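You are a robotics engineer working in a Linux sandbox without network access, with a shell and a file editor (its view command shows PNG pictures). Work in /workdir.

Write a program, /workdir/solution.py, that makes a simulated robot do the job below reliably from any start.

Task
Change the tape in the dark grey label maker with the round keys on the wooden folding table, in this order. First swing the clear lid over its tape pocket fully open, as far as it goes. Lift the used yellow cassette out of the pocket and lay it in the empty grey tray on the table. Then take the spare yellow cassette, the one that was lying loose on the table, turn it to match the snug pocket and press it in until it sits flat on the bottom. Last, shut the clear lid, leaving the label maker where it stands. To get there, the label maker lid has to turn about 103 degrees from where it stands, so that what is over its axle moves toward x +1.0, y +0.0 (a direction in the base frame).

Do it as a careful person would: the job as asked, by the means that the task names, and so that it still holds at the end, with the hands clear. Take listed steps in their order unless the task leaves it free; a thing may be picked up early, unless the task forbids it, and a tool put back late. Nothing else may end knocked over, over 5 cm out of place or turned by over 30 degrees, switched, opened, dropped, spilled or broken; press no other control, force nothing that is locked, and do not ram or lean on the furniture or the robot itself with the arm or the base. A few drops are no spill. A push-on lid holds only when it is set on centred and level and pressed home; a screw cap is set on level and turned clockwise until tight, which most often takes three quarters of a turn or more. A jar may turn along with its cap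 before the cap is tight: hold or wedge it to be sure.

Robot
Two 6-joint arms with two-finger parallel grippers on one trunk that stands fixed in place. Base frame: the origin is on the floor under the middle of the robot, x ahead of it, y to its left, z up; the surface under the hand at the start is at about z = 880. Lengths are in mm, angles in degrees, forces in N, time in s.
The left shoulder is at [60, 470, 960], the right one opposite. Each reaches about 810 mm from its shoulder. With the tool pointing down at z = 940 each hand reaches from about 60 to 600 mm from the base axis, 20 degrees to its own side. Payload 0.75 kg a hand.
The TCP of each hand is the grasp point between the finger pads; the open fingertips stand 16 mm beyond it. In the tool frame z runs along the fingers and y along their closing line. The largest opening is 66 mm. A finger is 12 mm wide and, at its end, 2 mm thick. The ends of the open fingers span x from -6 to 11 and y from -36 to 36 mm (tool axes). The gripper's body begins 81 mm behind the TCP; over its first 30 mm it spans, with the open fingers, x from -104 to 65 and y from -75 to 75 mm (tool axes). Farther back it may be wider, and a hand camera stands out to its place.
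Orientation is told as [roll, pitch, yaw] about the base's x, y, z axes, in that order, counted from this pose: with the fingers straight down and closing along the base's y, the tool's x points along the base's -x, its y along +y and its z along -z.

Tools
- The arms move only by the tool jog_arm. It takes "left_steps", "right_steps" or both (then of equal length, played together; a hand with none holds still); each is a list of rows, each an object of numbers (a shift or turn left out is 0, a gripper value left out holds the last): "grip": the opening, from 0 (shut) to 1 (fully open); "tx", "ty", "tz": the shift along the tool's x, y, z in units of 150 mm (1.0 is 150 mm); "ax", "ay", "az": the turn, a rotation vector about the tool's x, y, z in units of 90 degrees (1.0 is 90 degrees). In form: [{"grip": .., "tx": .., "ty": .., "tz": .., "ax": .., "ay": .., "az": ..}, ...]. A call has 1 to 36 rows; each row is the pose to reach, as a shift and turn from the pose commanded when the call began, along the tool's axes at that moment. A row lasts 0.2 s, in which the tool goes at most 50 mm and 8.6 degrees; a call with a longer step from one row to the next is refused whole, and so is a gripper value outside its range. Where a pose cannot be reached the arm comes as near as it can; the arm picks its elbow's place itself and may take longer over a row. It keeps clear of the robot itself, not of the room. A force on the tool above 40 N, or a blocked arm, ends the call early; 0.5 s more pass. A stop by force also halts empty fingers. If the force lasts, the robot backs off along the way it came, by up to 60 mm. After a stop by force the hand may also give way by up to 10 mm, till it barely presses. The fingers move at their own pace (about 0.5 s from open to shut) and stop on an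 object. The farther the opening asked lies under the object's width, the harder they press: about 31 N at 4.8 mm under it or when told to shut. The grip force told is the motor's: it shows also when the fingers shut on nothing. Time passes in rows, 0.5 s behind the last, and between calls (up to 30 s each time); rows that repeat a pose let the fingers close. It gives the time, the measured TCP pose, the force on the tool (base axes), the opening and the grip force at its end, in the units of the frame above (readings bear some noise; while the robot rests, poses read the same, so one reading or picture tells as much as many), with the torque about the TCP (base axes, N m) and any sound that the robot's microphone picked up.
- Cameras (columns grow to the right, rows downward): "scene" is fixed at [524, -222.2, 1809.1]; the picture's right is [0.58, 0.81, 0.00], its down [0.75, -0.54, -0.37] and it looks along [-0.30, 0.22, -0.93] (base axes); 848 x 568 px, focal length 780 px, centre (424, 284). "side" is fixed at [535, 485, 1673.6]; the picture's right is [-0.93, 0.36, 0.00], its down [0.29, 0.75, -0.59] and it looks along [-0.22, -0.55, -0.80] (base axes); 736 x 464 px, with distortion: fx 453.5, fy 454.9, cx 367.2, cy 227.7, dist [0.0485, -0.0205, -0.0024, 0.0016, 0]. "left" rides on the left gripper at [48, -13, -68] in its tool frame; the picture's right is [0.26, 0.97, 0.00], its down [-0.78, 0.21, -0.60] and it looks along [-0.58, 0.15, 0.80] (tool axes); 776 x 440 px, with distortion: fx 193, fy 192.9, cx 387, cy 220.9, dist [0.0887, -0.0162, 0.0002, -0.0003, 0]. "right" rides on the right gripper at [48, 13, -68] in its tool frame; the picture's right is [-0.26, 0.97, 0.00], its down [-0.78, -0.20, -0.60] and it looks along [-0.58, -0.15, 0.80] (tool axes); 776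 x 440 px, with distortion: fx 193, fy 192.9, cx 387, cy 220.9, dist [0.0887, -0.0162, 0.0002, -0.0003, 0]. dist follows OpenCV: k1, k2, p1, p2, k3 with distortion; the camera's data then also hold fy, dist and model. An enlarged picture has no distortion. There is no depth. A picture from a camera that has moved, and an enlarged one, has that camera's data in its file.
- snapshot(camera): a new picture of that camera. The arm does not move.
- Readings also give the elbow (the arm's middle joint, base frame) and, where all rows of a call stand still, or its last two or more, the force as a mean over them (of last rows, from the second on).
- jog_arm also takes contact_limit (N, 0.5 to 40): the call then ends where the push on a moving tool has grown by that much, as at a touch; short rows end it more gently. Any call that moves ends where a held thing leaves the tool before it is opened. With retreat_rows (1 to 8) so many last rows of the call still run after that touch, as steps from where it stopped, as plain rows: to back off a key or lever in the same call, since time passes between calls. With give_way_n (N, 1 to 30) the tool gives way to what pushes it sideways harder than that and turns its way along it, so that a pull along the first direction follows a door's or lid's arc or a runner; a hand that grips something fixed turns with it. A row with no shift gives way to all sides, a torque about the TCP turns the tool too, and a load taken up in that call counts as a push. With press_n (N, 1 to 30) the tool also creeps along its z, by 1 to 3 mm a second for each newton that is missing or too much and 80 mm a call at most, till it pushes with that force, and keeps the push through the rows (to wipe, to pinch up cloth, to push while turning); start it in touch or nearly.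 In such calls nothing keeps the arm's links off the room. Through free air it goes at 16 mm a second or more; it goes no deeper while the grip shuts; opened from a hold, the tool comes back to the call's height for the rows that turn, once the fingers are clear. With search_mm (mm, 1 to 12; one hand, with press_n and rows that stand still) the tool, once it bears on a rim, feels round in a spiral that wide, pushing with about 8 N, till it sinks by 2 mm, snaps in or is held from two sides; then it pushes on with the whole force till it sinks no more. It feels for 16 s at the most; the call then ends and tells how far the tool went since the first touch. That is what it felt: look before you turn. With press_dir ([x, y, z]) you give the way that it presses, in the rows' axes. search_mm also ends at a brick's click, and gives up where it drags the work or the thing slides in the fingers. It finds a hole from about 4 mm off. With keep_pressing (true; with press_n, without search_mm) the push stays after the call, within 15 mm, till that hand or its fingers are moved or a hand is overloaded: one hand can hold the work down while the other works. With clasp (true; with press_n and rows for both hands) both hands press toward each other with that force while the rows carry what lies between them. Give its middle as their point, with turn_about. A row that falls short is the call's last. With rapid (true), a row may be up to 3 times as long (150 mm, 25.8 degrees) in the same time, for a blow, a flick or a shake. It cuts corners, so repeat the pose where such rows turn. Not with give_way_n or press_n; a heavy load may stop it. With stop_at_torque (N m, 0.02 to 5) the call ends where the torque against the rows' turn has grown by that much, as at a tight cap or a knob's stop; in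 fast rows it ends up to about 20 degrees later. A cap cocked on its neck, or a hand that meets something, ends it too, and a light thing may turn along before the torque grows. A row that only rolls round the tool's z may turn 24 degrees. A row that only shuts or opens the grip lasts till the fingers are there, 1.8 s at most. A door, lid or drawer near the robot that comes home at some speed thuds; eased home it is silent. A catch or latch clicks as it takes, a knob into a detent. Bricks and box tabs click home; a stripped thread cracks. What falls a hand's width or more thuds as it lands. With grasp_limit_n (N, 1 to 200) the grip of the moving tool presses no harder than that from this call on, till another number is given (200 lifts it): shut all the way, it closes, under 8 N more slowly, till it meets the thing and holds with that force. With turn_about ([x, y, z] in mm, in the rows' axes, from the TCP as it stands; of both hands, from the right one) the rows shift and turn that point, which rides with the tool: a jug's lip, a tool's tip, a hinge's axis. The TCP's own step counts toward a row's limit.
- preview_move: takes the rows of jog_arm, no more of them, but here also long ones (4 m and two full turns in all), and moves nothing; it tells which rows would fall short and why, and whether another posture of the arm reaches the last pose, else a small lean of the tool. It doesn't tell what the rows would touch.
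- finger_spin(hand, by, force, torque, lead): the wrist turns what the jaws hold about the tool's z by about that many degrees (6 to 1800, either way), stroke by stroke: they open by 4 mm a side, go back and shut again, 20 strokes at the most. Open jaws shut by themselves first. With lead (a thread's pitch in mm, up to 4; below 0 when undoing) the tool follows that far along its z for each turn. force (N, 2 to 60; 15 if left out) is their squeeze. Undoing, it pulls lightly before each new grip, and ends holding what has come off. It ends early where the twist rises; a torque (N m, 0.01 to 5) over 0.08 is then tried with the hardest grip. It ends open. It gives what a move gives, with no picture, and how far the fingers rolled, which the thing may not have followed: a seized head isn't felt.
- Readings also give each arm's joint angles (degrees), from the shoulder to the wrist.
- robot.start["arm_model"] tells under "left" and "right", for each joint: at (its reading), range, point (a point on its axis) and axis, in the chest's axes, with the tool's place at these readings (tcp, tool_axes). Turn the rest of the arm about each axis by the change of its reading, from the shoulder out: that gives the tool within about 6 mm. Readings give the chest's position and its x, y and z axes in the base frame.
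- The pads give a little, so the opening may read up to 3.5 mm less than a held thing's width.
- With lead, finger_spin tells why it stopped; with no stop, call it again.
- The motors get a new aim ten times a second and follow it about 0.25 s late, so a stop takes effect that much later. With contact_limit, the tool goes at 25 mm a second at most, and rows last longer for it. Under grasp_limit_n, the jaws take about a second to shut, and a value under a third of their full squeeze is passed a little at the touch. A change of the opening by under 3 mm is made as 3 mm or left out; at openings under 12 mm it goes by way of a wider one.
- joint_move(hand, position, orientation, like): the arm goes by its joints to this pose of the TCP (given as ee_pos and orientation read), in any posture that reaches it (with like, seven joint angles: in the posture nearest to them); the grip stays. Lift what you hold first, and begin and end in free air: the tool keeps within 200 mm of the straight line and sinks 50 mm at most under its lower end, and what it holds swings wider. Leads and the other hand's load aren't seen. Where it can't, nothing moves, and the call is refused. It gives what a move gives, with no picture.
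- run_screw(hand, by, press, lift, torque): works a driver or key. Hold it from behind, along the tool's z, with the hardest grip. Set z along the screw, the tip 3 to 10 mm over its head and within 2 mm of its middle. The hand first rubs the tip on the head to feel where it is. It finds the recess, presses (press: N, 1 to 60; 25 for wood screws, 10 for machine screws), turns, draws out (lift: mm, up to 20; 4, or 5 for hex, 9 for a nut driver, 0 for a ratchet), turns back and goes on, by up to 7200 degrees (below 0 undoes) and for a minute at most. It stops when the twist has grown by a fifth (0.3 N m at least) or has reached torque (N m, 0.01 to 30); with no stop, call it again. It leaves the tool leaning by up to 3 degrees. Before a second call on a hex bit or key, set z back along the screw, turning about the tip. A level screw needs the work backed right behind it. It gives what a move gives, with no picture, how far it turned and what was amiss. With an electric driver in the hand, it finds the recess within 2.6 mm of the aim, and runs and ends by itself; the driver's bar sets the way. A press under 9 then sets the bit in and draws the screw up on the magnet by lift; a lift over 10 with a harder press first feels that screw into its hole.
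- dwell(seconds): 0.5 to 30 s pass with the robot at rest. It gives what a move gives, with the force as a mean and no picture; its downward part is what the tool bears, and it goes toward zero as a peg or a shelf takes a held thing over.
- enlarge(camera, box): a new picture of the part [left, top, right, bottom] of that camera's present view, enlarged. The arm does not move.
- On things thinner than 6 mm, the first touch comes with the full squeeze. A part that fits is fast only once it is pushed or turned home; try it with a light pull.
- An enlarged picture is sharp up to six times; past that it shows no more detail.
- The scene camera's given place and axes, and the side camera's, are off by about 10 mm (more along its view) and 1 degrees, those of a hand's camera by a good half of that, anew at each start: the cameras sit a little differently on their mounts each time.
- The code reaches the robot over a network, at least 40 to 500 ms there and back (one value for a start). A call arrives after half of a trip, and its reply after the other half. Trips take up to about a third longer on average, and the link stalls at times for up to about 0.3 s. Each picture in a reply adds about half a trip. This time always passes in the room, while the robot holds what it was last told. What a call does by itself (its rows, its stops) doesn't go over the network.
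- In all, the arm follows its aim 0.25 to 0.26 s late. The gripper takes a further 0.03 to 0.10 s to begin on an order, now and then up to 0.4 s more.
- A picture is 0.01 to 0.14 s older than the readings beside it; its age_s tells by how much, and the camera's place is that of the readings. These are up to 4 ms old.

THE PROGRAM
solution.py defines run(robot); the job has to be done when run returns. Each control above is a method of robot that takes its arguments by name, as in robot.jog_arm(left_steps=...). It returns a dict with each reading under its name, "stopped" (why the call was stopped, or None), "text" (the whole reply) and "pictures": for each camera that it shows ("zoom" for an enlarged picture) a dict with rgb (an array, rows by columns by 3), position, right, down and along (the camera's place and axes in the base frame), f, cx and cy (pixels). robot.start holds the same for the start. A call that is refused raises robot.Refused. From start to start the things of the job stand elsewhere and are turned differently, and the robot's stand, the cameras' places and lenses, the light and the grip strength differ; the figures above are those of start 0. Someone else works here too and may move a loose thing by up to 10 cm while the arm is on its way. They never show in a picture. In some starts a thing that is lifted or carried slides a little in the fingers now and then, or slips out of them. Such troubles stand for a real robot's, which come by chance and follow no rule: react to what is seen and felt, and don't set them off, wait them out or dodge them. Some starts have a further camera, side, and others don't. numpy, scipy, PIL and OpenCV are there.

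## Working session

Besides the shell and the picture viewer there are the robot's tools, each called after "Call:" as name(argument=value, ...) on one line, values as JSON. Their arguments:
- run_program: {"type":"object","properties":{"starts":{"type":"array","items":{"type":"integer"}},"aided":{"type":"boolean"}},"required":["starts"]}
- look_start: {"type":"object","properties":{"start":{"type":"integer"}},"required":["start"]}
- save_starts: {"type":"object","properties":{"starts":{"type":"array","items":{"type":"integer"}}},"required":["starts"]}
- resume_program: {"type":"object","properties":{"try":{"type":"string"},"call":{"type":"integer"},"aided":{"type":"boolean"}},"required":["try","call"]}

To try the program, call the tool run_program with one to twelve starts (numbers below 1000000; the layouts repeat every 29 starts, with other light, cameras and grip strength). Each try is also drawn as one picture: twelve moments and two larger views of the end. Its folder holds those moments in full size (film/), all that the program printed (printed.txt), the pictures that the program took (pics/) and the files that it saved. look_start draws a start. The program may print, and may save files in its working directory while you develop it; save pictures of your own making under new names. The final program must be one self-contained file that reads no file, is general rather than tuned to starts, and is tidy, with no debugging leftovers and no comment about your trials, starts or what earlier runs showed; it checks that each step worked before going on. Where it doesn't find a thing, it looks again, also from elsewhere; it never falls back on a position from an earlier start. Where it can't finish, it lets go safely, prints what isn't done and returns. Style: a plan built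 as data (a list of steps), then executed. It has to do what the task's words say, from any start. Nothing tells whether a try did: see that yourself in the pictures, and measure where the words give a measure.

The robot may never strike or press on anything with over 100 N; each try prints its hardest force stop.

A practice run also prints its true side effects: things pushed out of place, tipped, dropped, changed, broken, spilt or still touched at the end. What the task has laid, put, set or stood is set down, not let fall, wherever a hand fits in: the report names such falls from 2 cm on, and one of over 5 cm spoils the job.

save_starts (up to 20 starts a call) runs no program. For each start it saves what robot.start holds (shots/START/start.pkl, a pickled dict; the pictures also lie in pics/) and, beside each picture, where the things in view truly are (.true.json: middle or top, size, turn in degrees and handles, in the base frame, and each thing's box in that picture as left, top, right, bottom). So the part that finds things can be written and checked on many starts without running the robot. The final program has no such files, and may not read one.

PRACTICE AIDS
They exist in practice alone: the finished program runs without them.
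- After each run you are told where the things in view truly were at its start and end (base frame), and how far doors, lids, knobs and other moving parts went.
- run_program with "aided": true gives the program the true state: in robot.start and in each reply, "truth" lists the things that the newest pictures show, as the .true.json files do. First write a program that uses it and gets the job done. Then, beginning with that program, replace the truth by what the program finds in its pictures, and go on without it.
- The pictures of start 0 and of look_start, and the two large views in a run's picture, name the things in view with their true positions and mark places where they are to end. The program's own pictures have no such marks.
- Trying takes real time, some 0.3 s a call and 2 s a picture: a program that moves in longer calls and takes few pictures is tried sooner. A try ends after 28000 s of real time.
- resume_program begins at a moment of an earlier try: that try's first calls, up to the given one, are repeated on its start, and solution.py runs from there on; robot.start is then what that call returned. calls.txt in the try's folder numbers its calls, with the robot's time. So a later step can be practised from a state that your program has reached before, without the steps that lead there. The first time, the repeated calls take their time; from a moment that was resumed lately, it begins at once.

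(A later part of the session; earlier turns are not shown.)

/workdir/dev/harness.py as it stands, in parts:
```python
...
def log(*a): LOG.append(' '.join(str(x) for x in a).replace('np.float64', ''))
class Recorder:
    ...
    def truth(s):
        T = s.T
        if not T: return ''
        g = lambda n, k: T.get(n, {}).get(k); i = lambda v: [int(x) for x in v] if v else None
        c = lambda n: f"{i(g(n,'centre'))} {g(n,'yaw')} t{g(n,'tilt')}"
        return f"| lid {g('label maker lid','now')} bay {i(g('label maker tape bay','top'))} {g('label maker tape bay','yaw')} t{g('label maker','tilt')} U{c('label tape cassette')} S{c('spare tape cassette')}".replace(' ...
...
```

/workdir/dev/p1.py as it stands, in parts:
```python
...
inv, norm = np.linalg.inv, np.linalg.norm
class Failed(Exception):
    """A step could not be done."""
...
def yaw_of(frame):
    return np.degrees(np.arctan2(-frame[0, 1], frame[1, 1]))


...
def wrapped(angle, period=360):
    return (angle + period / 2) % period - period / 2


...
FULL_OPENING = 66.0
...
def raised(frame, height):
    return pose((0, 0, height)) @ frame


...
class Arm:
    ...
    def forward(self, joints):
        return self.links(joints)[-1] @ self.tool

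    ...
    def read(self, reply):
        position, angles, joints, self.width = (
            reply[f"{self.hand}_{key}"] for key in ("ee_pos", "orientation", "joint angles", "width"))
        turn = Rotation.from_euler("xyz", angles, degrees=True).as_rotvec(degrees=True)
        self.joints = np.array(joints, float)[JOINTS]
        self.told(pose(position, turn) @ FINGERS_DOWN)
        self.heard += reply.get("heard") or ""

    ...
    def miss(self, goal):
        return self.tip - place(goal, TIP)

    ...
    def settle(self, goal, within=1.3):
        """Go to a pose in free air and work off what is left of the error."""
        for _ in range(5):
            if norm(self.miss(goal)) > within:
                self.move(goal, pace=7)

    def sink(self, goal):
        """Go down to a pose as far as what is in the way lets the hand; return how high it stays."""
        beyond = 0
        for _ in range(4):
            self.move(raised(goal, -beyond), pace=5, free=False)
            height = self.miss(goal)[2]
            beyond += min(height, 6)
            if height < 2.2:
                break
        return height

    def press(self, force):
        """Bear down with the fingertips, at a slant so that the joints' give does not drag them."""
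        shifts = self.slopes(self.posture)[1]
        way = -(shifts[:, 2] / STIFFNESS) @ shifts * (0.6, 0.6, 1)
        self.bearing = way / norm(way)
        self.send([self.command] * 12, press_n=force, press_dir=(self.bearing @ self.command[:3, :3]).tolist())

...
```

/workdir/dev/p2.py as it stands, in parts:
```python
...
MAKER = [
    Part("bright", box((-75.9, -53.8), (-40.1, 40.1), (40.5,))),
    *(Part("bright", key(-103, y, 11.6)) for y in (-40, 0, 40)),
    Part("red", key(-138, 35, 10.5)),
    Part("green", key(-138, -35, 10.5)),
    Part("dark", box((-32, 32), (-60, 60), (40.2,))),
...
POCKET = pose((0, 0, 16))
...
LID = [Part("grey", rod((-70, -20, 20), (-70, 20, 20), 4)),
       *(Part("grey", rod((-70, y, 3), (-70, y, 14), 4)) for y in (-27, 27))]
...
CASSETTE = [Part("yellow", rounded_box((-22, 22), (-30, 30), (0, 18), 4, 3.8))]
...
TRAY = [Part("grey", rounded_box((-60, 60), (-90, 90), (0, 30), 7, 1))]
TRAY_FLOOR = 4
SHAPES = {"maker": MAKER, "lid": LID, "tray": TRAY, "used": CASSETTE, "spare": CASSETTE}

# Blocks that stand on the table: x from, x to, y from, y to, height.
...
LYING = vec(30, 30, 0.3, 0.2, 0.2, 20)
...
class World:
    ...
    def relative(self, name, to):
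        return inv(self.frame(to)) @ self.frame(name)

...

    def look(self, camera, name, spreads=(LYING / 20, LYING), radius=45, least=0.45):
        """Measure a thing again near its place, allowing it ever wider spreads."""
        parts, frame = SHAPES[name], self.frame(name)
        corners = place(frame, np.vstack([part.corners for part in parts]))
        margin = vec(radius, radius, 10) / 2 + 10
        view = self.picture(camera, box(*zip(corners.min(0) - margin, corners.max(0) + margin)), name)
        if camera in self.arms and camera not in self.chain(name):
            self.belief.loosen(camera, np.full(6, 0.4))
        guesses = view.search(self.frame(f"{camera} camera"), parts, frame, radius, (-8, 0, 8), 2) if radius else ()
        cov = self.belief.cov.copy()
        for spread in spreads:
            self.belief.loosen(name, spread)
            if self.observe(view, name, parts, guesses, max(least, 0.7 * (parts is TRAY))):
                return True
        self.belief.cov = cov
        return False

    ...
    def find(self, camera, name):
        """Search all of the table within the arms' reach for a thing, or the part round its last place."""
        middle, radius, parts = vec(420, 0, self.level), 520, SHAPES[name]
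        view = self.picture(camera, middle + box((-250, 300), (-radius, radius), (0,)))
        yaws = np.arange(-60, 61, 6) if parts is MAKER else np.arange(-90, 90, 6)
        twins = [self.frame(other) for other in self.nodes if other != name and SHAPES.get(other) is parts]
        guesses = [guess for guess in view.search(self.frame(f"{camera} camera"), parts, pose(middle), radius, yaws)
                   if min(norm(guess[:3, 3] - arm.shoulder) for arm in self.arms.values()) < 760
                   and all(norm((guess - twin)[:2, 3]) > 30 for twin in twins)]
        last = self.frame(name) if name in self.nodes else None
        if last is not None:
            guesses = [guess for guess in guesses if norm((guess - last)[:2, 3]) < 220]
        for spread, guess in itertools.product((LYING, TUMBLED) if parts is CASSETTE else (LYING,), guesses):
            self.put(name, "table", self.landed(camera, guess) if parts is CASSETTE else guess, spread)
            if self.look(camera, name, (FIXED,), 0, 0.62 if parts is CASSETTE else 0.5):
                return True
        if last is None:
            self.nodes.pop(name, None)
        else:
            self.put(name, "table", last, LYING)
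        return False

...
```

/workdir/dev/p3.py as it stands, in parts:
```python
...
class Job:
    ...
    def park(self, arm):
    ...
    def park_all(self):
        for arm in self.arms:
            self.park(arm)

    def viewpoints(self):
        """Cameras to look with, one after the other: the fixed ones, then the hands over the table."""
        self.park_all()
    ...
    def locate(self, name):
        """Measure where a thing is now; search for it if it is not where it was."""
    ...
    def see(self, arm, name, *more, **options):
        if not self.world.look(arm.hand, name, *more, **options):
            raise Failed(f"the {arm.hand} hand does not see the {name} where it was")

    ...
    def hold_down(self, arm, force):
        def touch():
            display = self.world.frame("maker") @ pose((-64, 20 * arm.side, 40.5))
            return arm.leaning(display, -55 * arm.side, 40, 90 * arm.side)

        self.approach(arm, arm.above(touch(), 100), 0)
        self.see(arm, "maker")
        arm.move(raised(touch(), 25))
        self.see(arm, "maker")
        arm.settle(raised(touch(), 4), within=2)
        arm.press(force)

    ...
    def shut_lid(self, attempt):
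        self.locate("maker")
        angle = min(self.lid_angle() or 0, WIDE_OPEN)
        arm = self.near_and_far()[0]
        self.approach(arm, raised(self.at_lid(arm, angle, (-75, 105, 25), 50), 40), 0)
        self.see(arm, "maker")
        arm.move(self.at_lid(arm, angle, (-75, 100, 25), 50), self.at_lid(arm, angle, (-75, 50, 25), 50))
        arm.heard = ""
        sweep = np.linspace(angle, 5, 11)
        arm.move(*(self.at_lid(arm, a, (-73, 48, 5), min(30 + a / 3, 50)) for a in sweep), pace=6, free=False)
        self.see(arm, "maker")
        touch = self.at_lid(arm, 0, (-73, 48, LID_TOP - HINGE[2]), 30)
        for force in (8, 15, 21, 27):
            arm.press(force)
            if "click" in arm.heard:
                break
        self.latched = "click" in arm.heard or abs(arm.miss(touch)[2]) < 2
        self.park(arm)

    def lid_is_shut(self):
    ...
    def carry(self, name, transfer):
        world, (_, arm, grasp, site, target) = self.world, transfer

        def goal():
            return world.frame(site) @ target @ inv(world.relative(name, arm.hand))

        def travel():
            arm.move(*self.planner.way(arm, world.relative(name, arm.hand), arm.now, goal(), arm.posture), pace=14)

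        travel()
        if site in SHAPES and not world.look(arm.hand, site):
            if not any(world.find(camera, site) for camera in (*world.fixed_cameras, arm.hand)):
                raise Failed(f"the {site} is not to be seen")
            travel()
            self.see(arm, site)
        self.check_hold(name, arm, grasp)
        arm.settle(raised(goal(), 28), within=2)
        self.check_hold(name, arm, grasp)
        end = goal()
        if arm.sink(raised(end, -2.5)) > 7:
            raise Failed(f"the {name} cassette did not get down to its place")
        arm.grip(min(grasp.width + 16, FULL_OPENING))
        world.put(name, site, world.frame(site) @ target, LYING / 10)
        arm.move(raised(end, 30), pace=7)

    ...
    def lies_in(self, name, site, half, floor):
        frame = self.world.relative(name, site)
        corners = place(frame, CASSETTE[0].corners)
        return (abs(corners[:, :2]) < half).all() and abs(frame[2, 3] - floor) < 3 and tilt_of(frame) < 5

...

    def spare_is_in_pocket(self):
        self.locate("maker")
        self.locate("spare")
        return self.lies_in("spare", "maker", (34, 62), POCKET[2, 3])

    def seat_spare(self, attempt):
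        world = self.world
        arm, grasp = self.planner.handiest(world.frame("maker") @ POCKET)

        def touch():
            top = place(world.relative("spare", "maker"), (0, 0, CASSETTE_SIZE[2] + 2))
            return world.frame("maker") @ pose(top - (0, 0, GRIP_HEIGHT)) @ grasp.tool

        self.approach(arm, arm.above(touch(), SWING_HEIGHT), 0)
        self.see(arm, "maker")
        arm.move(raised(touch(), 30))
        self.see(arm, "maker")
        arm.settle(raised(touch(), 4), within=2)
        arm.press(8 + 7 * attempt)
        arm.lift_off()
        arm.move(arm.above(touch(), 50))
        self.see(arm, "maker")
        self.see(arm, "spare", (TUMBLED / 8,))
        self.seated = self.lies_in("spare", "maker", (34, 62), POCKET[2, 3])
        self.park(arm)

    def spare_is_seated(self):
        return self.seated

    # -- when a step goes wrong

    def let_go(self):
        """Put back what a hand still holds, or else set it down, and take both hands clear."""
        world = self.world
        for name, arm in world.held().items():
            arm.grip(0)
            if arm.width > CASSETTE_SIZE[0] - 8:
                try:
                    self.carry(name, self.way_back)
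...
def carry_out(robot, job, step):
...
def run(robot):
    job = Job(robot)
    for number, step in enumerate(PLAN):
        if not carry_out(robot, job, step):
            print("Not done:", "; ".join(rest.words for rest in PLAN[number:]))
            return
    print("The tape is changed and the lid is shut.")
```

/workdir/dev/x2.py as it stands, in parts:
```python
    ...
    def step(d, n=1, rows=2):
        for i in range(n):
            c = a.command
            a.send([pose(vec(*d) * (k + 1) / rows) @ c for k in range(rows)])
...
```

```bash
cd /workdir/dev && cat harness.py && cat reobs.py && cat pics.py && cat brief.py && cat replay.py; ls ../runs/015_start29; sed -n 1,200p ../runs/015_start29/log.txt | cut -c1-170 | sed -n 70,130p
```

```text
# ======================= dev harness
import pickle, traceback, sys
np.set_printoptions(precision=1, suppress=True, linewidth=200)
LOG = []
def log(*a): LOG.append(' '.join(str(x) for x in a).replace('np.float64', ''))
class Recorder:
    def __init__(s, robot):
        s._r = robot; s.start = robot.start; s.Refused = robot.Refused; s.calls = [('start', {}, dict(robot.start))]; s.T = {}
        s._note(robot.start)
    def _note(s, r):
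        for t in r.get('truth') or []: s.T[t['name']] = t
    def __getattr__(s, name):
        def call(**k):
            try: r = getattr(s._r, name)(**k)
            except s.Refused as e:
                s.calls.append((name, k, 'refused:' + str(e))); raise
            s.calls.append((name, k, dict(r))); s._note(r); return r
        return call
    def fresh(s):
        t = s.truth(); old = getattr(s, '_old', '') if '_old' in s.__dict__ else ''; s._old = t
        return '' if t == old else t
    def truth(s):
        T = s.T
        if not T: return ''
        g = lambda n, k: T.get(n, {}).get(k); i = lambda v: [int(x) for x in v] if v else None
        c = lambda n: f"{i(g(n,'centre'))} {g(n,'yaw')} t{g(n,'tilt')}"
        return f"| lid {g('label maker lid','now')} bay {i(g('label maker tape bay','top'))} {g('label maker tape bay','yaw')} t{g('label maker','tilt')} U{c('label tape cassette')} S{c('spare tape cassette')}".replace('.0 ', ' ').replace(', ', ',')
def _wrap(cls, name, after):
    f = getattr(cls, name)
    def g(self, *a, **k):
        try: r = f(self, *a, **k)
        except Exception as e:
            log(len(REC.calls) - 1, '!!', name, repr(e)); raise
        after(self, r, *a, **k); return r
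    setattr(cls, name, g)
LAST = [0]
def _arm(tag):
    def after(a, r, *args, **k):
        w = JOB[0].world; rep = REC.calls[-1][2]
        if a.hand + '_ft_force' not in rep or tag == 'lift_off' and LAST[0] == len(REC.calls): return
        LAST[0] = len(REC.calls)
        goal = args[-1] if tag in ('move', 'swing_to') else None
        tip = place(inv(w.frame('maker')), a.tip) if 'maker' in w.nodes else a.tip
        log(len(REC.calls) - 1, tag, a.hand[0], tip, f'e{a.miss(goal)}' if goal is not None else '', f'w{a.width}', f"F{np.array(rep[a.hand + '_ft_force']).round()}", *[f"other{np.array(rep[o.hand + '_ft_force']).round()}" for o in w.arms.values() if o is not a and o.bearing is not None], rep.get('heard') or '', REC.fresh())
    return after
for _n in ('move', 'press', 'grip', 'swing_to', 'lift_off'): _wrap(Arm, _n, _arm(_n))
SH = []
_wrap(World, 'align', lambda w, r, *a: SH.append(f'{r[0]:.2f}'))
def _obs(w, r, view, name, parts, *a, **k):
    F = w.frame(name); par = w.nodes.get(name, (None,))[0]
    rel = inv(GRASP[0].tool @ w.relative(name, par)) if par in w.arms and name in SHAPES else None
    log(len(REC.calls) - 1, '  obs', view.camera, name, 'OK' if r else 'NO', ','.join(SH), F[:3, 3], round(yaw_of(F), 1), f't{tilt_of(F):.1f}', '' if rel is None else f'hold {rel[:3,3]} {turn_of(rel)}'); SH.clear()
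_wrap(World, 'observe', _obs)
_wrap(World, 'lid_angle', lambda w, r, c: log(len(REC.calls) - 1, '  lid', c, r, REC.truth()))
GRASP = [None]
def _leg(p, t, *a, **k):
    GRASP[0] = t.grasp; z = t.grasp.tool[:3, 2]
    log('  plan', t.arm.hand, 'cost', round(t.cost, 1), 'head', round(np.degrees(np.arctan2(z[1], z[0]))), 'lean', round(tilt_of(t.grasp.tool)), 'spin', 180 * (t.grasp.tool[2, 0] > 0), t.site, t.target[:3, 3], round(yaw_of(t.target)))
_wrap(Planner, 'first_leg', _leg)
JOB = [None]
_init = Job.__init__
def _i(self, robot): JOB[0] = self; _init(self, robot)
Job.__init__ = _i
_carry = carry_out
def carry_out(robot, job, step):
    log('==', step.words); return _carry(robot, job, step)
_run = run
def run(robot):
    global REC
    REC = Recorder(robot); LOG.clear()
    try: _run(REC)
    except Exception: traceback.print_exc(file=sys.stdout)
    finally:
        if not globals().get('REPLAY'):
            pickle.dump(REC.calls, open('calls.pkl', 'wb')); open('log.txt', 'w').write('\n'.join(LOG) + '\n')
# replay a run with the present vision code but the recorded decisions unknown: stops where the calls diverge
from replay import *
replay(sys.argv[1]); print('\n'.join(l[:110] for l in LOG if ('obs' in l and int(l.split()[0])>=int(sys.argv[2])) or 'replay' in l))
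import sys,pickle,cv2,numpy as np
from vis import sheet
C=pickle.load(open(sys.argv[1]+'/calls.pkl','rb'))
P=[(i,k['camera'],r['pictures']['zoom']['rgb']) for i,(n,k,r) in enumerate(C) if n=='enlarge' and not isinstance(r,str)]
if len(sys.argv)<3: print([(i,c) for i,c,_ in P]); sys.exit()
ims=[]
for i,c,im in P:
    if str(i) in sys.argv[4:]:
        im=im.copy(); cv2.putText(im,f'{i} {c}',(5,25),0,.9,(255,0,0),2); ims.append(im)
sheet(ims,int(sys.argv[2]),int(sys.argv[3]))
import sys,re
for f in sys.argv[1:]:
    print('#',f); L=open(f+'/log.txt').read().split('\n')
    for l in L:
        m=re.search(r'obs \w+ \w+ OK ([\d.,]+)',l)
        if 'NO' in l or '!!' in l or 'plan' in l or (m and max(map(float,m.group(1).split(',')))<.56): print('  ',l[:200])
        elif '  lid ' in l: print('  ',l[:42])
    F=[max(0,sum(float(x)**2 for x in m.split())**.5) for l in L for m in re.findall(r'F\[(.*?)\]',l)]; print('   maxF',round(max(F)))
import sys,pickle
src=''.join(open(f).read() for f in('p1.py','p2.py','p3.py','harness.py')); open('/tmp/built.py','w').write(src)
REPLAY=True
exec(compile(src,'/tmp/built.py','exec'))
class End(BaseException): pass
class Replay:
    class Refused(Exception): pass
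    def __init__(s,C,stop=None): s.C=C; s.i=0; s.start=C[0][2]; s.stop=stop or len(C)
    def __getattr__(s,name):
        def call(**k):
            s.i+=1
            if s.i>=s.stop or s.C[s.i][0]!=name: raise End(f'{s.i} {name}')
            r=s.C[s.i][2]
            if isinstance(r,str): raise s.Refused(r)
            return r
        return call
def replay(folder,stop=None):
    C=pickle.load(open(folder+'/calls.pkl','rb'))
    try: run(Replay(C,stop))
    except End as e: log('replay ends',e)
    return JOB[0],C
if __name__=='__main__':
    replay(sys.argv[1]); print('\n'.join(LOG))
calls.pkl
calls.txt
film
film.png
log.txt
pics
printed.txt
solution.py
71 move l [-1.1  0.7 37.3] e[-0.6  0.7 -2.2] w65.9 F[ 3. -4.  8.]  
72 move l [ 0.1 -0.1 39.8] e[ 0.5 -0.1  0.3] w65.9 F[ 6. -7. -5.]  
73 move l [-1.6  1.3 21.7] e[-1.2  1.3 -1.8] w65.9 F[-1. -0.  5.]  
74 grip l [-1.6  1.3 21.4]  w59.0 F[ 0. -0.  7.]  | lid 105 bay [462,99,896] -91 t0 U[462,100,905] -91 t0 S[398,282,889] -17 t0
75 move l [-1.5 -1.5 54.5] e[-1.1 -1.4 -1. ] w59.0 F[ -0.   2. -10.]  | lid 105 bay [462,99,896] -91 t0 U[462,97,938] -90 t1 S[398,282,889] -17 t0
76   obs left used OK 0.46 [461.5 102.3 930.5] 0.3 t2.4 hold [-0.5  0.  -1.7] [ 0.2 -2.2 -0.2]
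77 move l [-137.6 -262.9   45.6] e[-1.1  2.8 -3.5] w59.0 F[-13.  29.  -4.]  | lid 105 bay [462,99,896] -91 t0 U[321,-163,929] -159 t2 S[398,282,889] -17 t0
78   obs left tray NO 0.54 [ 311.7 -188.4  882. ] -38.1 t0.1 
78   obs left tray NO 0.54 [ 311.7 -188.4  882. ] -38.1 t0.1 
80   obs scene tray OK 1.00 [ 311.8 -188.1  882. ] -38.1 t0.0 
81 move l [-136.8 -263.4   45.4] e[-0.6  2.1 -3.7] w59.0 F[-1.  5.  3.]  | lid 105 bay [462,99,896] -91 t0 U[322,-164,928] -159 t2 S[398,282,889] -17 t0
82   obs left tray NO 0.54 [ 311.8 -188.1  882. ] -38.1 t0.0 
82   obs left tray NO 0.53 [ 311.8 -188.1  882. ] -38.1 t0.0 
83 grip l [-136.9 -263.2   45.1]  w59.0 F[-2.  5.  3.]  | lid 105 bay [462,99,896] -91 t0 U[322,-163,928] -159 t2 S[398,282,889] -17 t0
84 move l [-2.1 -0.7 62.9] e[-1.  -0.5  1.3] w59.0 F[ 12. -18.  -1.]  | lid 105 bay [462,99,896] -91 t0 U[461,98,947] -91 t2 S[398,282,889] -17 t0
85   obs left used OK 0.56 [461.8 103.6 939.2] 0.7 t3.1 hold [-1.3 -0.1 -2. ] [-0.7  0.9 -1.2]
86 move l [-2.9 -0.3 46.7] e[-1.3 -0.2 -2.8] w59.0 F[-3.  0.  5.]  | lid 105 bay [462,99,896] -91 t0 U[461,99,930] -92 t1 S[398,282,889] -17 t0
87 move l [-0.4  0.4 48.8] e[ 1.2  0.6 -0.7] w59.0 F[  9. -11.  -4.]  | lid 105 bay [462,99,896] -91 t0 U[463,99,932] -92 t1 S[398,282,889] -17 t0
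88   obs left used OK 0.49 [463.4 104.9 925.6] -0.1 t0.0 hold [-1.2 -0.2 -2.4] [-0.8  1.1 -1.3]
89 move l [ 0.5 -0.2 22. ] e[2.  0.  3.3] w59.0 F[ 3. -3. 10.]  | lid 105 bay [462,99,896] -91 t0 U[464,99,906] -92 t1 S[398,282,889] -17 t0
90 move l [ 1.1 -0.7 21.7] e[ 2.5 -0.4  6.4] w59.0 F[ 4. -8. 14.]  | lid 105 bay [462,99,896] -91 t0 U[464,98,905] -92 t1 S[398,282,889] -17 t0
91 move l [ 1.8 -1.3 21.8] e[ 3.2 -1.   9.6] w59.0 F[ 4. -5. 15.]  | lid 105 bay [462,99,896] -91 t0 U[465,98,906] -92 t1 S[398,282,889] -17 t0
92 move l [ 2.2 -1.6 21.8] e[ 3.6 -1.4 12.7] w59.0 F[ 2. -4. 17.]  | lid 105 bay [462,99,896] -91 t0 U[465,97,906] -93 t1 S[398,282,889] -17 t0
93 grip l [ 1.1 -2.  19.4]  w65.9 F[ 0. -2. 13.]  | lid 105 bay [462,99,896] -91 t0 U[465,97,905] -93 t0 S[398,282,889] -17 t0
94 move l [-0.4 -3.3 55.7] e[ 1.  -3.1  4.5] w65.9 F[ 0. -0. -9.]  
95 move l [-37.   12.4 133.9] e[-1.9  2.6 -0.9] w65.9 F[ 13. -16.   2.]  
96 swing_to l [-291.1  159.6  205.7] e[ 2.2 -4.  -3.9] w65.9 F[  4. -11.   8.]  
97   obs scene tray OK 0.98 [ 311.7 -188.4  882.1] -38.1 t0.0 
98   obs scene used OK 1.00 [463.1 103.7 898.3] -2.3 t0.1 
  plan left cost 11.0 head 0 lean 35 spin 0 tray [ 0. 25.  4.] -30
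100 swing_to l [-66.   25.3 135.9] e[-4.9  3.  -7.5] w65.9 F[-10.  14.  -6.]  
101   obs left used OK 1.00 [463.  103.7 898.4] -2.0 t0.1 
102 move l [ 1.  -3.5 58.9] e[-0.1 -2.5  3.5] w65.9 F[-12.  14.  -2.]  
103   obs left used OK 1.00 [463.3 103.5 898.3] -2.3 t0.1 
104 move l [ 4.8 -4.  41.8] e[ 2.  -2.4  2.3] w65.9 F[ 2. -4.  6.]  
105 move l [ 2.8 -0.5 38.8] e[-0.   1.1 -0.7] w65.9 F[-0.  2.  4.]  
106 move l [ 3.8 -1.7 39.2] e[ 0.9 -0.1 -0.2] w65.9 F[ 4. -4.  1.]  
107 move l [ 3.4 -2.  23.1] e[ 0.6 -0.4 -0.4] w65.9 F[ 1. -2.  6.]  
108 grip l [ 3.5 -2.5 22.7]  w59.0 F[-4.  6.  3.]  | lid 105 bay [462,99,896] -91 t0 U[465,96,905] -93 t0 S[398,282,889] -17 t0
109 move l [ 3.7 -1.1 52.4] e[ 0.9  0.5 -3.1] w59.0 F[ 0.  0. -9.]  | lid 105 bay [462,99,896] -91 t0 U[466,97,935] -93 t1 S[398,282,889] -17 t0
110   obs left used OK 0.60 [463.6 103.9 928.3] -2.2 t0.4 hold [ 0.9  0.  -1. ] [ 0.1 -0.1 -0.3]
111 move l [-135.4 -268.8   46.6] e[-1.4 -0.  -2.4] w59.0 F[ 4. -8.  4.]  | lid 105 bay [462,99,896] -91 t0 U[322,-167,927] -158 t1 S[398,282,889] -17 t0
112   obs left tray NO 0.55 [ 311.  -188.   882.2] -37.9 t0.0 
112   obs left tray NO 0.55 [ 311.  -188.   882.2] -37.9 t0.0 
115   obs side tray NO 0.66 [ 312.  -189.   882.1] -36.0 t0.0 
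117 grip l [-135.6 -268.9   44.7]  w59.0 F[ 4. -9.  5.]  | lid 105 bay [462,99,896] -91 t0 U[321,-167,925] -158 t1 S[398,282,889] -17 t0
118 move l [ 3.1 -1.8 62.4] e[-0.6 -0.1  0.1] w59.0 F[ 12. -14.  -4.]  | lid 105 bay [462,99,896] -91 t0 U[465,97,944] -93 t1 S[398,282,889] -17 t0
119   obs left used OK 0.49 [462.9 103.3 937.1] -2.3 t2.1 hold [ 1.   0.  -0.2] [ 0.1 -2.  -0.5]
120 move l [ 3.8 -0.9 52.5] e[0.3 0.7 1.2] w59.0 F[ 10. -12.   2.]  | lid 105 bay [462,99,896] -91 t0 U[466,97,934] -93 t2 S[398,282,889] -17 t0
121   obs left used OK 0.48 [463.9 104.  927.2] -2.2 t0.5 hold [ 1.1  0.  -0.6] [ 0.1 -1.7 -0.3]
122 move l [ 3.7 -1.4 23.5] e[-0.   0.2  3.2] w59.0 F[ 4. -6.  8.]  | lid 105 bay [462,99,896] -91 t0 U[465,97,906] -93 t2 S[398,282,889] -17 t0
123 move l [ 4.1 -1.9 23.6] e[ 0.3 -0.4  6.4] w59.0 F[ 3. -3. 11.]  | lid 105 bay [462,99,896] -91 t0 U[466,96,906] -93 t2 S[398,282,889] -17 t0
124 move l [ 4.8 -2.7 23.5] e[ 1.  -1.1  9.5] w59.0 F[-5.  6. 11.]  
125 move l [ 5.2 -3.2 23.1] e[ 1.4 -1.6 12.2] w59.0 F[-0.  1. 14.]  | lid 105 bay [462,99,896] -91 t0 U[467,95,906] -93 t1 S[398,282,889] -17 t0
126 grip l [ 4.9 -3.1 19.2]  w65.9 F[-2.  1. 11.]  | lid 105 bay [462,99,896] -91 t0 U[467,95,905] -93 t0 S[398,282,889] -17 t0
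127 move l [ 2.3 -3.3 54.3] e[-1.4 -1.7  1.4] w65.9 F[ -0.   1. -10.]  
128 move l [-35.5   9.1 133.6] e[-0.9 -0.8 -1.2] w65.9 F[ 11. -15.   0.]  
129 swing_to l [-290.3  157.6  205.7] e[ 1.9 -4.5 -3.8] w65.9 F[  5. -12.   8.]  
130   obs scene tray OK 0.98 [ 311.  -188.   882.2] -37.9 t0.1 
131   obs scene used OK 1.00 [464.2 102.5 898.2] -3.0 t0.1 
  plan left cost 9.5 head 0 lean 35 spin 0 tray [ 0. 25.  4.] -30
```

```bash
cd /workdir/dev && python pics.py ../runs/015_start29 3 600 78 82 112 143 173 237 && cp /tmp/a.png /tmp/a29.png && python pics.py ../runs/015_start47 2 800 80 84 && cp /tmp/a.png /tmp/a47.png
```

```text
(no output)
```

View /tmp/a29.png

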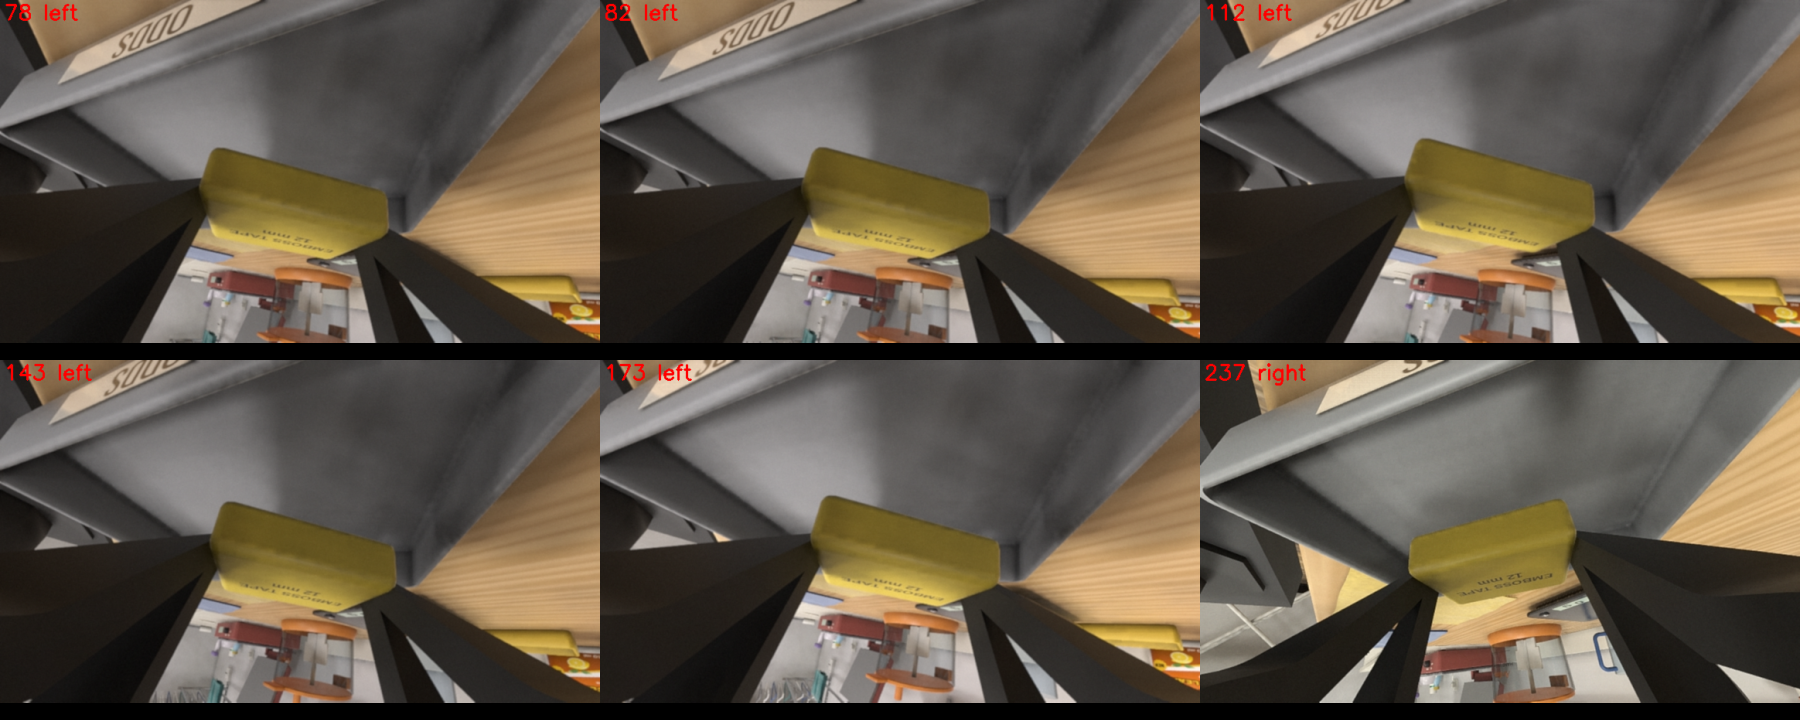

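```bash
cd /workdir/dev; for s in 35 45 47 33 38; do echo "# $s"; awk '/== press the spare/,/== shut the lid/' ../runs/015_start$s/log.txt | grep -v obs | cut -c1-165 | sed -n 2,9p; done
```

```text
# 35
140 grip l [-340.1  211.9  203.3]  w0.0 F[ 1. -6.  2.]  
141 swing_to l [-59.9  22.5 147.2] e[-3.8  1.2 -8.6] w0.0 F[-12.  16.  -6.]  
143 move l [ 4.9 -1.6 67.2] e[ 1.4 -0.8  1.2] w0.0 F[-17.  19.  -3.]  
145 move l [ 4.  -0.8 40.4] e[0.5 0.1 0.4] w0.0 F[1. 0. 5.]  
146 press l [ 4.9 -1.4 36.9]  w0.0 F[  9. -11.  12.]  | lid 105 bay [511,48,896] -91 t0 U[378,-251,893] -143 t0 S[516,47,905] 88 t0
147 lift_off l [ 3.8 -3.3 46.1]  w0.0 F[-13.  16.  -2.]  | lid 105 bay [511,48,896] -91 t0 U[378,-251,893] -143 t0 S[515,47,905] 88 t0
148 move l [-9.1  5.2 89.2] e[0.9 1.1 3.2] w0.0 F[ 14. -16.   0.]  
151 move l [-19.7   9.1 135.5] e[ 0.6 -0.   0.8] w0.0 F[ 18. -22.   4.]  
# 45
124 grip r [-334.  -275.5  204.1]  w0.0 F[-0.  4.  1.]  
125 swing_to r [-64.1 -27.6 146.5] e[-3.7 -1.5 -9.3] w0.0 F[-13. -21.  -8.]  
127 move r [ 0.  -2.  64.1] e[-1.4 -1.  -1.9] w0.0 F[-18. -26.  -4.]  
129 move r [ 2.2 -2.2 37.7] e[ 0.7 -1.2 -2.3] w0.0 F[20. 30.  2.]  | lid 105 bay [510,-3,896] -91 t0 U[416,-285,893] -148 t0 S[512,-4,905] 88 t0
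130 move r [ 3.2 -0.3 51.6] e[ 1.8  0.7 11.6] w0.0 F[10. 14. -2.]  
131 move r [ 1.  -0.6 37.2] e[-0.5  0.4 -2.8] w0.0 F[1. 1. 7.]  
132 move r [ 0.1 -0.9 37.7] e[-1.4  0.2 -2.3] w0.0 F[-18. -26.  -4.]  | lid 105 bay [510,-3,896] -91 t0 U[416,-285,893] -148 t0 S[511,-4,905] 88 t0
133 move r [ 0.4 -1.2 39.3] e[-1.1 -0.2 -0.7] w0.0 F[-2. -3. -9.]  
# 47
162 grip r [-288.7 -268.2  202.6]  w0.0 F[-0.  4.  3.]  
163 swing_to r [-67.7 -31.8 147.6] e[-3.1 -1.8 -7.9] w0.0 F[ -9. -19.  -5.]  
165 move r [-6.3 -5.5 63.6] e[-1.8 -0.9 -2.4] w0.0 F[-13. -18.  -2.]  
167 move r [-3.9 -3.8 39.3] e[ 0.3  0.8 -0.7] w0.0 F[1. 3. 6.]  
168 press r [-2.2 -3.2 38.1]  w0.0 F[ 9. 16. 13.]  | lid 105 bay [459,-2,896] -91 t0 U[344,-298,893] -165 t0 S[457,-6,905] 89 t0
169 lift_off r [-4.  -3.9 46.2]  w0.0 F[-14. -22.  -2.]  | lid 105 bay [459,-2,896] -91 t0 U[344,-298,893] -165 t0 S[456,-7,905] 89 t0
170 move r [-18.8 -10.6  89.4] e[-0.7 -0.6  3.5] w0.0 F[15. 24.  2.]  
173 move r [-31.  -14.7 132.2] e[ 0.3 -0.1 -2.3] w0.0 F[15. 25.  3.]  
# 33
145 grip l [-291.7  213.5  203.1]  w0.0 F[ 0. -7.  3.]  
146 swing_to l [-55.2  24.3 147.8] e[-4.4  2.1 -7.8] w0.0 F[-12.  18.  -6.]  
148 move l [ 0.3 -0.  62.5] e[-2.7  1.3 -3.5] w0.0 F[-14.  18.  -3.]  
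150 move l [ 4.5 -1.4 42.6] e[ 1.5 -0.1  2.5] w0.0 F[ 1. -3.  6.]  
151 move l [ 3.6 -2.8 41. ] e[ 0.5 -1.5  1. ] w0.0 F[ 16. -19.   1.]  
152 press l [ 3.  -2.  36.9]  w0.0 F[ 14. -18.  12.]  | lid 105 bay [460,49,896] -91 t0 U[309,-246,893] -139 t0 S[463,47,905] -92 t0
153 lift_off l [-0.2 -0.2 45.7]  w0.0 F[-12.  18.  -4.]  | lid 105 bay [460,49,896] -91 t0 U[309,-246,893] -139 t0 S[461,49,905] -92 t0
154 move l [-9.2  1.4 72.2] e[ -0.2  -2.4 -13.7] w0.0 F[-5.  8. -6.]  
# 38
146 grip r [-294.1 -210.7  203. ]  w0.0 F[4. 8. 3.]  
147 swing_to r [-55.8 -22.5 147.8] e[-4.2 -1.3 -7.9] w0.0 F[-13. -18.  -7.]  
149 move r [ 2.2  2.5 67.1] e[0.  0.1 1.1] w0.0 F[-14. -17.  -4.]  
151 move r [ 1.7  1.4 37.3] e[-0.6 -1.1 -2.7] w0.0 F[2. 5. 6.]  
152 move r [ 3.5  2.7 43.5] e[1.3 0.3 3.5] w0.0 F[ -9. -13.  -6.]  
153 move r [ 3.5  2.6 43.5] e[1.3 0.2 3.5] w0.0 F[12. 15.  3.]  
154 move r [ 3.3  1.7 41.7] e[ 1.1 -0.7  1.7] w0.0 F[14. 18.  2.]  
155 move r [ 1.9  2.2 38.5] e[-0.3 -0.3 -1.5] w0.0 F[ 9. 12. -0.]  
```

```bash
cd /workdir/dev && for s in 35 45 ; do echo "# $s"; awk '/== put the spare/,/== press the spare/' ../runs/015_start$s/log.txt | cut -c1-165 | tail -24; done
```

```text
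# 35
117   obs left spare OK 0.90 [474.6 175.  880.9] 63.8 t0.2 
118 move l [-34.5 124.9  39.5] e[-0.9 -0.6  1.2] w66.1 F[ 0. -2.  5.]  
119   obs left spare OK 0.91 [474.9 174.5 880.8] 63.9 t0.1 
120 move l [-32.7 126.   22.4] e[-0.1  0.7  0.1] w66.1 F[ 1. -2.  5.]  
121 move l [-31.8 125.6   5.6] e[ 0.7  0.4 -0.8] w66.1 F[-0.  1.  5.]  
122 grip l [-31.7 125.6   4.2]  w58.9 F[-2.  2.  5.]  | lid 105 bay [511,48,896] -91 t0 U[378,-251,893] -143 t0 S[482,174,889] 154 t0
123 move l [-32.6 125.1  38.4] e[-0.  -0.2  0. ] w58.9 F[ 1. -1. -9.]  | lid 105 bay [511,48,896] -91 t0 U[378,-251,893] -143 t0 S[481,173,923] 154 t1
124   obs left spare OK 0.51 [474.7 172.7 915.9] 63.4 t0.6 hold [ 2.  -0.  -2.5] [-0.  -0.6  0.1]
125 move l [ 0.3  0.4 57.2] e[-1.6  0.3 -3.7] w58.9 F[-18.  18.  -3.]  | lid 105 bay [511,48,896] -91 t0 U[378,-251,893] -143 t0 S[510,50,942] 89 t0
126   obs left maker OK 0.67 [504.3  48.4 881.3] -1.3 t0.3 
127   obs left spare OK 0.82 [502.9  49.2 935. ] -0.7 t1.4 hold [ 3.1 -0.1 -3. ] [-0.2 -1.3 -0.2]
128 move l [ 3.7  0.1 49.8] e[ 0.8 -0.   1.3] w58.9 F[ 21. -25.   1.]  | lid 105 bay [511,48,896] -91 t0 U[378,-251,893] -143 t0 S[512,49,934] 89 t1
129   obs left spare OK 0.82 [505.3  47.9 926.8] -1.1 t0.3 hold [ 3.1  0.  -3. ] [-0.2 -1.3 -0.2]
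130 move l [ 5.1 -0.8 20.6] e[ 2.2 -0.9  2.7] w58.9 F[  7. -10.  13.]  | lid 105 bay [511,48,896] -91 t0 U[378,-251,893] -143 t0 S[514,48,905] 88 t0
131 move l [ 5.9 -1.  20.7] e[ 3.  -1.1  5.5] w58.9 F[ 11. -14.  14.]  
132 move l [ 6.  -1.1 20.7] e[ 3.1 -1.2  8.2] w58.9 F[ 10. -13.  16.]  
133 move l [ 6.5 -1.4 20.7] e[ 3.6 -1.5 10.8] w58.9 F[ 10. -12.  17.]  | lid 105 bay [511,48,896] -91 t0 U[378,-251,893] -143 t0 S[515,47,905] 88 t0
134 grip l [ 7.1 -1.7 20.7]  w66.1 F[  8. -10.   2.]  | lid 105 bay [511,48,896] -91 t0 U[378,-251,893] -143 t0 S[515,48,905] 88 t0
135 move l [ 1.7  0.2 51.3] e[-1.2  0.1  0.9] w66.1 F[ 1. -2. -8.]  
136 move l [-31.1  15.4 133.4] e[ 1.2  1.9 -1.2] w66.1 F[ 17. -22.   5.]  
137 swing_to l [-337.7  211.3  204.3] e[ 1.6 -3.9 -4.1] w66.1 F[  4. -10.   6.]  
138   obs scene maker OK 0.67,0.67,0.67,0.67,0.67,0.67,0.22 [504.4  48.5 881.3] -1.4 t0.3 
139   obs scene spare OK 1.00 [507.8  47.3 897.3] -2.1 t0.3 
== press the spare cassette flat
# 45
101   obs left spare OK 0.84 [360.2 152.1 880. ] 57.7 t0.2 
102 move l [-156.9  150.9   21.8] e[-0.8 -0.9 -0.8] w66.1 F[ 1. -4.  5.]  
103 move l [-156.5  151.7   20.6] e[-0.4 -0.1 -2. ] w66.1 F[  8. -15.  -2.]  
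104 move l [-156.2  152.6   22.3] e[-0.1  0.7 -0.4] w66.1 F[ 5. -6. -5.]  
105 move l [-155.7  151.3    8.1] e[ 0.4 -0.6  1.4] w66.1 F[ 3. -4.  6.]  
106 grip l [-155.6  151.2    8.1]  w58.9 F[ 3. -6.  7.]  | lid 105 bay [510,-3,896] -91 t0 U[416,-285,893] -148 t0 S[358,153,889] 148 t0
107 move l [-155.9  149.7   39.3] e[ 0.1 -2.1  0.6] w58.9 F[-0.  3. -9.]  | lid 105 bay [510,-3,896] -91 t0 U[416,-285,893] -148 t0 S[357,151,920] 148 t0
108   obs left spare OK 0.74 [360.2 149.  912.1] 57.4 t0.2 hold [ 1.1 -0.1  0.2] [-0.2  0.4  0. ]
109 move l [ 0.1 -0.7 60.4] e[-1.  -0.6 -3.1] w58.9 F[-20.  27.  -6.]  | lid 105 bay [510,-3,896] -91 t0 U[416,-285,893] -148 t0 S[510,-4,944] 88 t1
110   obs left maker OK 0.67 [511.1  -4.3 880.4] -1.3 t0.2 
111   obs left spare OK 0.83 [511.5  -5.5 935.7] -1.6 t0.9 hold [ 2.1 -0.  -0.2] [-0.2 -0.1 -0.1]
112 move l [ 2.2  0.6 51.8] e[0.2 0.6 0.5] w58.9 F[ 22. -30.   2.]  | lid 105 bay [510,-3,896] -91 t0 U[416,-285,893] -148 t0 S[510,-2,933] 88 t1
113   obs left spare OK 0.82 [511.2  -3.9 924.6] -1.6 t0.5 hold [ 2.   0.  -0.2] [-0.2 -0.3  0. ]
114 move l [ 2.2 -0.2 24.9] e[ 0.2 -0.3  4.1] w58.9 F[ 20. -28.   4.]  | lid 105 bay [510,-3,896] -91 t0 U[416,-285,893] -148 t0 S[510,-3,906] 88 t1
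115 move l [ 2.4 -0.4 25.1] e[ 0.4 -0.4  8.5] w58.9 F[  7. -11.   6.]  | lid 105 bay [510,-3,896] -91 t0 U[416,-285,893] -148 t0 S[510,-3,906] 89 t1
116 move l [ 3.7 -1.3 24.2] e[ 1.7 -1.4 11.9] w58.9 F[ 5. -8. 11.]  | lid 105 bay [510,-3,896] -91 t0 U[416,-285,893] -148 t0 S[511,-4,905] 88 t0
117 move l [ 3.8 -1.3 24.2] e[ 1.8 -1.4 15.4] w58.9 F[  7. -13.  15.]  
118 grip l [ 4.3 -1.1 24.4]  w66.1 F[ 6. -9.  2.]  
119 move l [ 0.8 -1.8 52. ] e[-1.2 -1.9 -1.3] w66.1 F[-20.  29.  -5.]  
120 move l [-34.4  12.2 135.1] e[1.9 0.2 0.5] w66.1 F[ 19. -27.   6.]  
121 swing_to l [-346.6  263.   205.4] e[ 1.2 -3.5 -3.2] w66.1 F[  3. -11.   7.]  
122   obs scene maker OK 0.78 [511.3  -4.3 880.3] -1.7 t0.2 
123   obs scene spare OK 0.98 [512.8  -5.4 896.3] -2.1 t0.2 
== press the spare cassette flat
```

```bash
cd /workdir/dev && python - <<'EOF'
import re
def sub(f,a,b):
    s=open(f).read(); assert s.count(a)==1,(f,a,s.count(a)); open(f,'w').write(s.replace(a,b))
sub('p1.py','''    def sink(self, goal):''','''    def sink(self, goal, within=2.2):''')
sub('p1.py','''            if height < 2.2:''','''            if height < within:''')
sub('p2.py','''    def look(self, camera, name, spreads=(LYING / 20, LYING), radius=45, least=0.45):
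        """Measure a thing again near its place, allowing it ever wider spreads."""
        parts, frame = SHAPES[name], self.frame(name)
''','''    def look(self, camera, name, spreads=(LYING / 20, LYING), radius=45, least=None):
        """Measure a thing again near its place, allowing it ever wider spreads."""
        parts, frame = SHAPES[name], self.frame(name)
        least = least or (AGREEMENT[name] if parts is TRAY else 0.45)
''')
sub('p2.py','''max(least, 0.7 * (parts is TRAY))''','''least''')
sub('p2.py','''0.62 if parts is CASSETTE else 0.5)''','''AGREEMENT[name])''')
sub('p2.py','''SHAPES = {"maker": MAKER, "lid": LID, "tray": TRAY, "used": CASSETTE, "spare": CASSETTE}
''','''SHAPES = {"maker": MAKER, "tray": TRAY, "used": CASSETTE, "spare": CASSETTE}
# The share of its outline that tells a thing from others like it.
AGREEMENT = {"maker": 0.5, "tray": 0.7, "used": 0.62, "spare": 0.62}
''')
sub('p3.py','''            if not any(world.find(camera, site) for camera in (*world.fixed_cameras, arm.hand)):
                raise Failed(f"the {site} is not to be seen")
            travel()
            self.see(arm, site)
''','''            before = world.frame(site)
            seen = any(world.look(camera, site) or world.find(camera, site) for camera in world.fixed_cameras)
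            if norm((world.frame(site) - before)[:2, 3]) > 10:
                travel()
            if site == "maker" or not seen:
                self.see(arm, site, least=0.45)
''')
sub('p3.py','''arm.sink(raised(end, -2.5)) > 7''','''arm.sink(raised(end, -2.5), within=4.5) > 7.5''')
sub('p3.py','''        arm.settle(raised(touch(), 4), within=2)
        arm.press(8 + 7 * attempt)''','''        arm.settle(raised(touch(), 7), within=3)
        arm.press(8 + 7 * attempt)''')
EOF
grep -n '"lid"' p*.py; grep -rn "slip\|left the\|leaves" ../runs/*/calls.txt | head; python - <<'EOF'
import pickle,glob
for f in sorted(glob.glob('/workdir/runs/01[1-5]*/calls.pkl')):
    C=pickle.load(open(f,'rb'))
    for i,(n,k,r) in enumerate(C):
        if isinstance(r,str) or r.get('stopped'): print(f[-24:],i,n,r if isinstance(r,str) else r['stopped'])
EOF
```

```text
(no output)
```

```bash
cd /workdir/dev && python - <<'EOF'
def sub(f,a,b):
    s=open(f).read(); assert s.count(a)==1,(f,a,s.count(a)); open(f,'w').write(s.replace(a,b))
s=open('p3.py').read()
i=s.index('def carry_out('); j=s.index('def run(robot)')
s=s[:i]+'''def carry_out(robot, job, step):
    """Do a step, take the hands clear and check it, till it holds or its tries are used up."""
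    def guarded(action, *arguments):
        try:
            return action(job, *arguments)
        except (Failed, robot.Refused) as trouble:
            print(f"{step.words}: {trouble}")
            return False

    for attempt in range(step.tries):
        guarded(step.do, attempt)
        guarded(Job.let_go)
        if guarded(step.check):
            return True
        print(f"{step.words}: not done yet")
    return False


'''+s[j:]
open('p3.py','w').write(s)
sub('p3.py','''    def spare_is_in_pocket(self):
        self.locate("maker")
        self.locate("spare")
        return self.lies_in("spare", "maker", (34, 62), POCKET[2, 3])
''','''    def spare_matches_pocket(self):
        turn = wrapped(yaw_of(self.world.relative("spare", "maker")), 180)
        return abs(turn) < 8 and self.lies_in("spare", "maker", (34, 44), POCKET[2, 3])

    def spare_is_in_pocket(self):
        self.locate("maker")
        self.locate("spare")
        return self.spare_matches_pocket()
''')
sub('p3.py','''        self.seated = self.lies_in("spare", "maker", (34, 62), POCKET[2, 3])
        self.park(arm)
''','''        self.seated = self.spare_matches_pocket()
''')
sub('p3.py','''        self.park(arm)
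        self.park(holder)

''','''        self.park(arm)

''')
sub('p3.py','''        self.latched = "click" in arm.heard or abs(arm.miss(touch)[2]) < 2
        self.park(arm)
''','''        self.latched = "click" in arm.heard or abs(arm.miss(touch)[2]) < 2
''')
sub('p3.py','''    # -- when a step goes wrong
''','''    # -- after each step
''')
EOF
cat > faults.py <<'EOF'

# ======================= dev: own drops, to practise the recovery
DROPPED = {}
_carry_job = Job.carry
def _faulty(self, name, transfer):
    key = name
    rng = np.random.default_rng(int(abs(sum(REC.start['left_ee_pos']) * 10)) + 7 * len(name) + DROPPED.get(key, 0))
    if DROPPED.get(key, 0) >= 1 or transfer is self.way_back: return _carry_job(self, name, transfer)
    DROPPED[key] = DROPPED.get(key, 0) + 1
    arm = transfer.arm; share = rng.uniform(0.1, 1.0)
    def send(frames, **o):
        del arm.send
        arm.send(frames[:max(1, int(len(frames) * share))], **o)
        keep = arm.opening; arm.opening = FULL_OPENING; arm.send([arm.command] * 4); arm.opening = keep; arm.send([arm.command] * 5)
        log('  FAULT', name, round(share, 2), REC.truth())
        arm.command, arm.pushing = arm.forward(arm.joints), None
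        raise Failed('injected drop')
    arm.send = send
    return _carry_job(self, name, transfer)
Job.carry = _faulty
EOF
cat build.sh; cat p1.py p2.py p3.py harness.py faults.py > ../solution.py; python -c "import ast;ast.parse(open('../solution.py').read())"
```

```text
cat p1.py p2.py p3.py harness.py > ../solution.py
```

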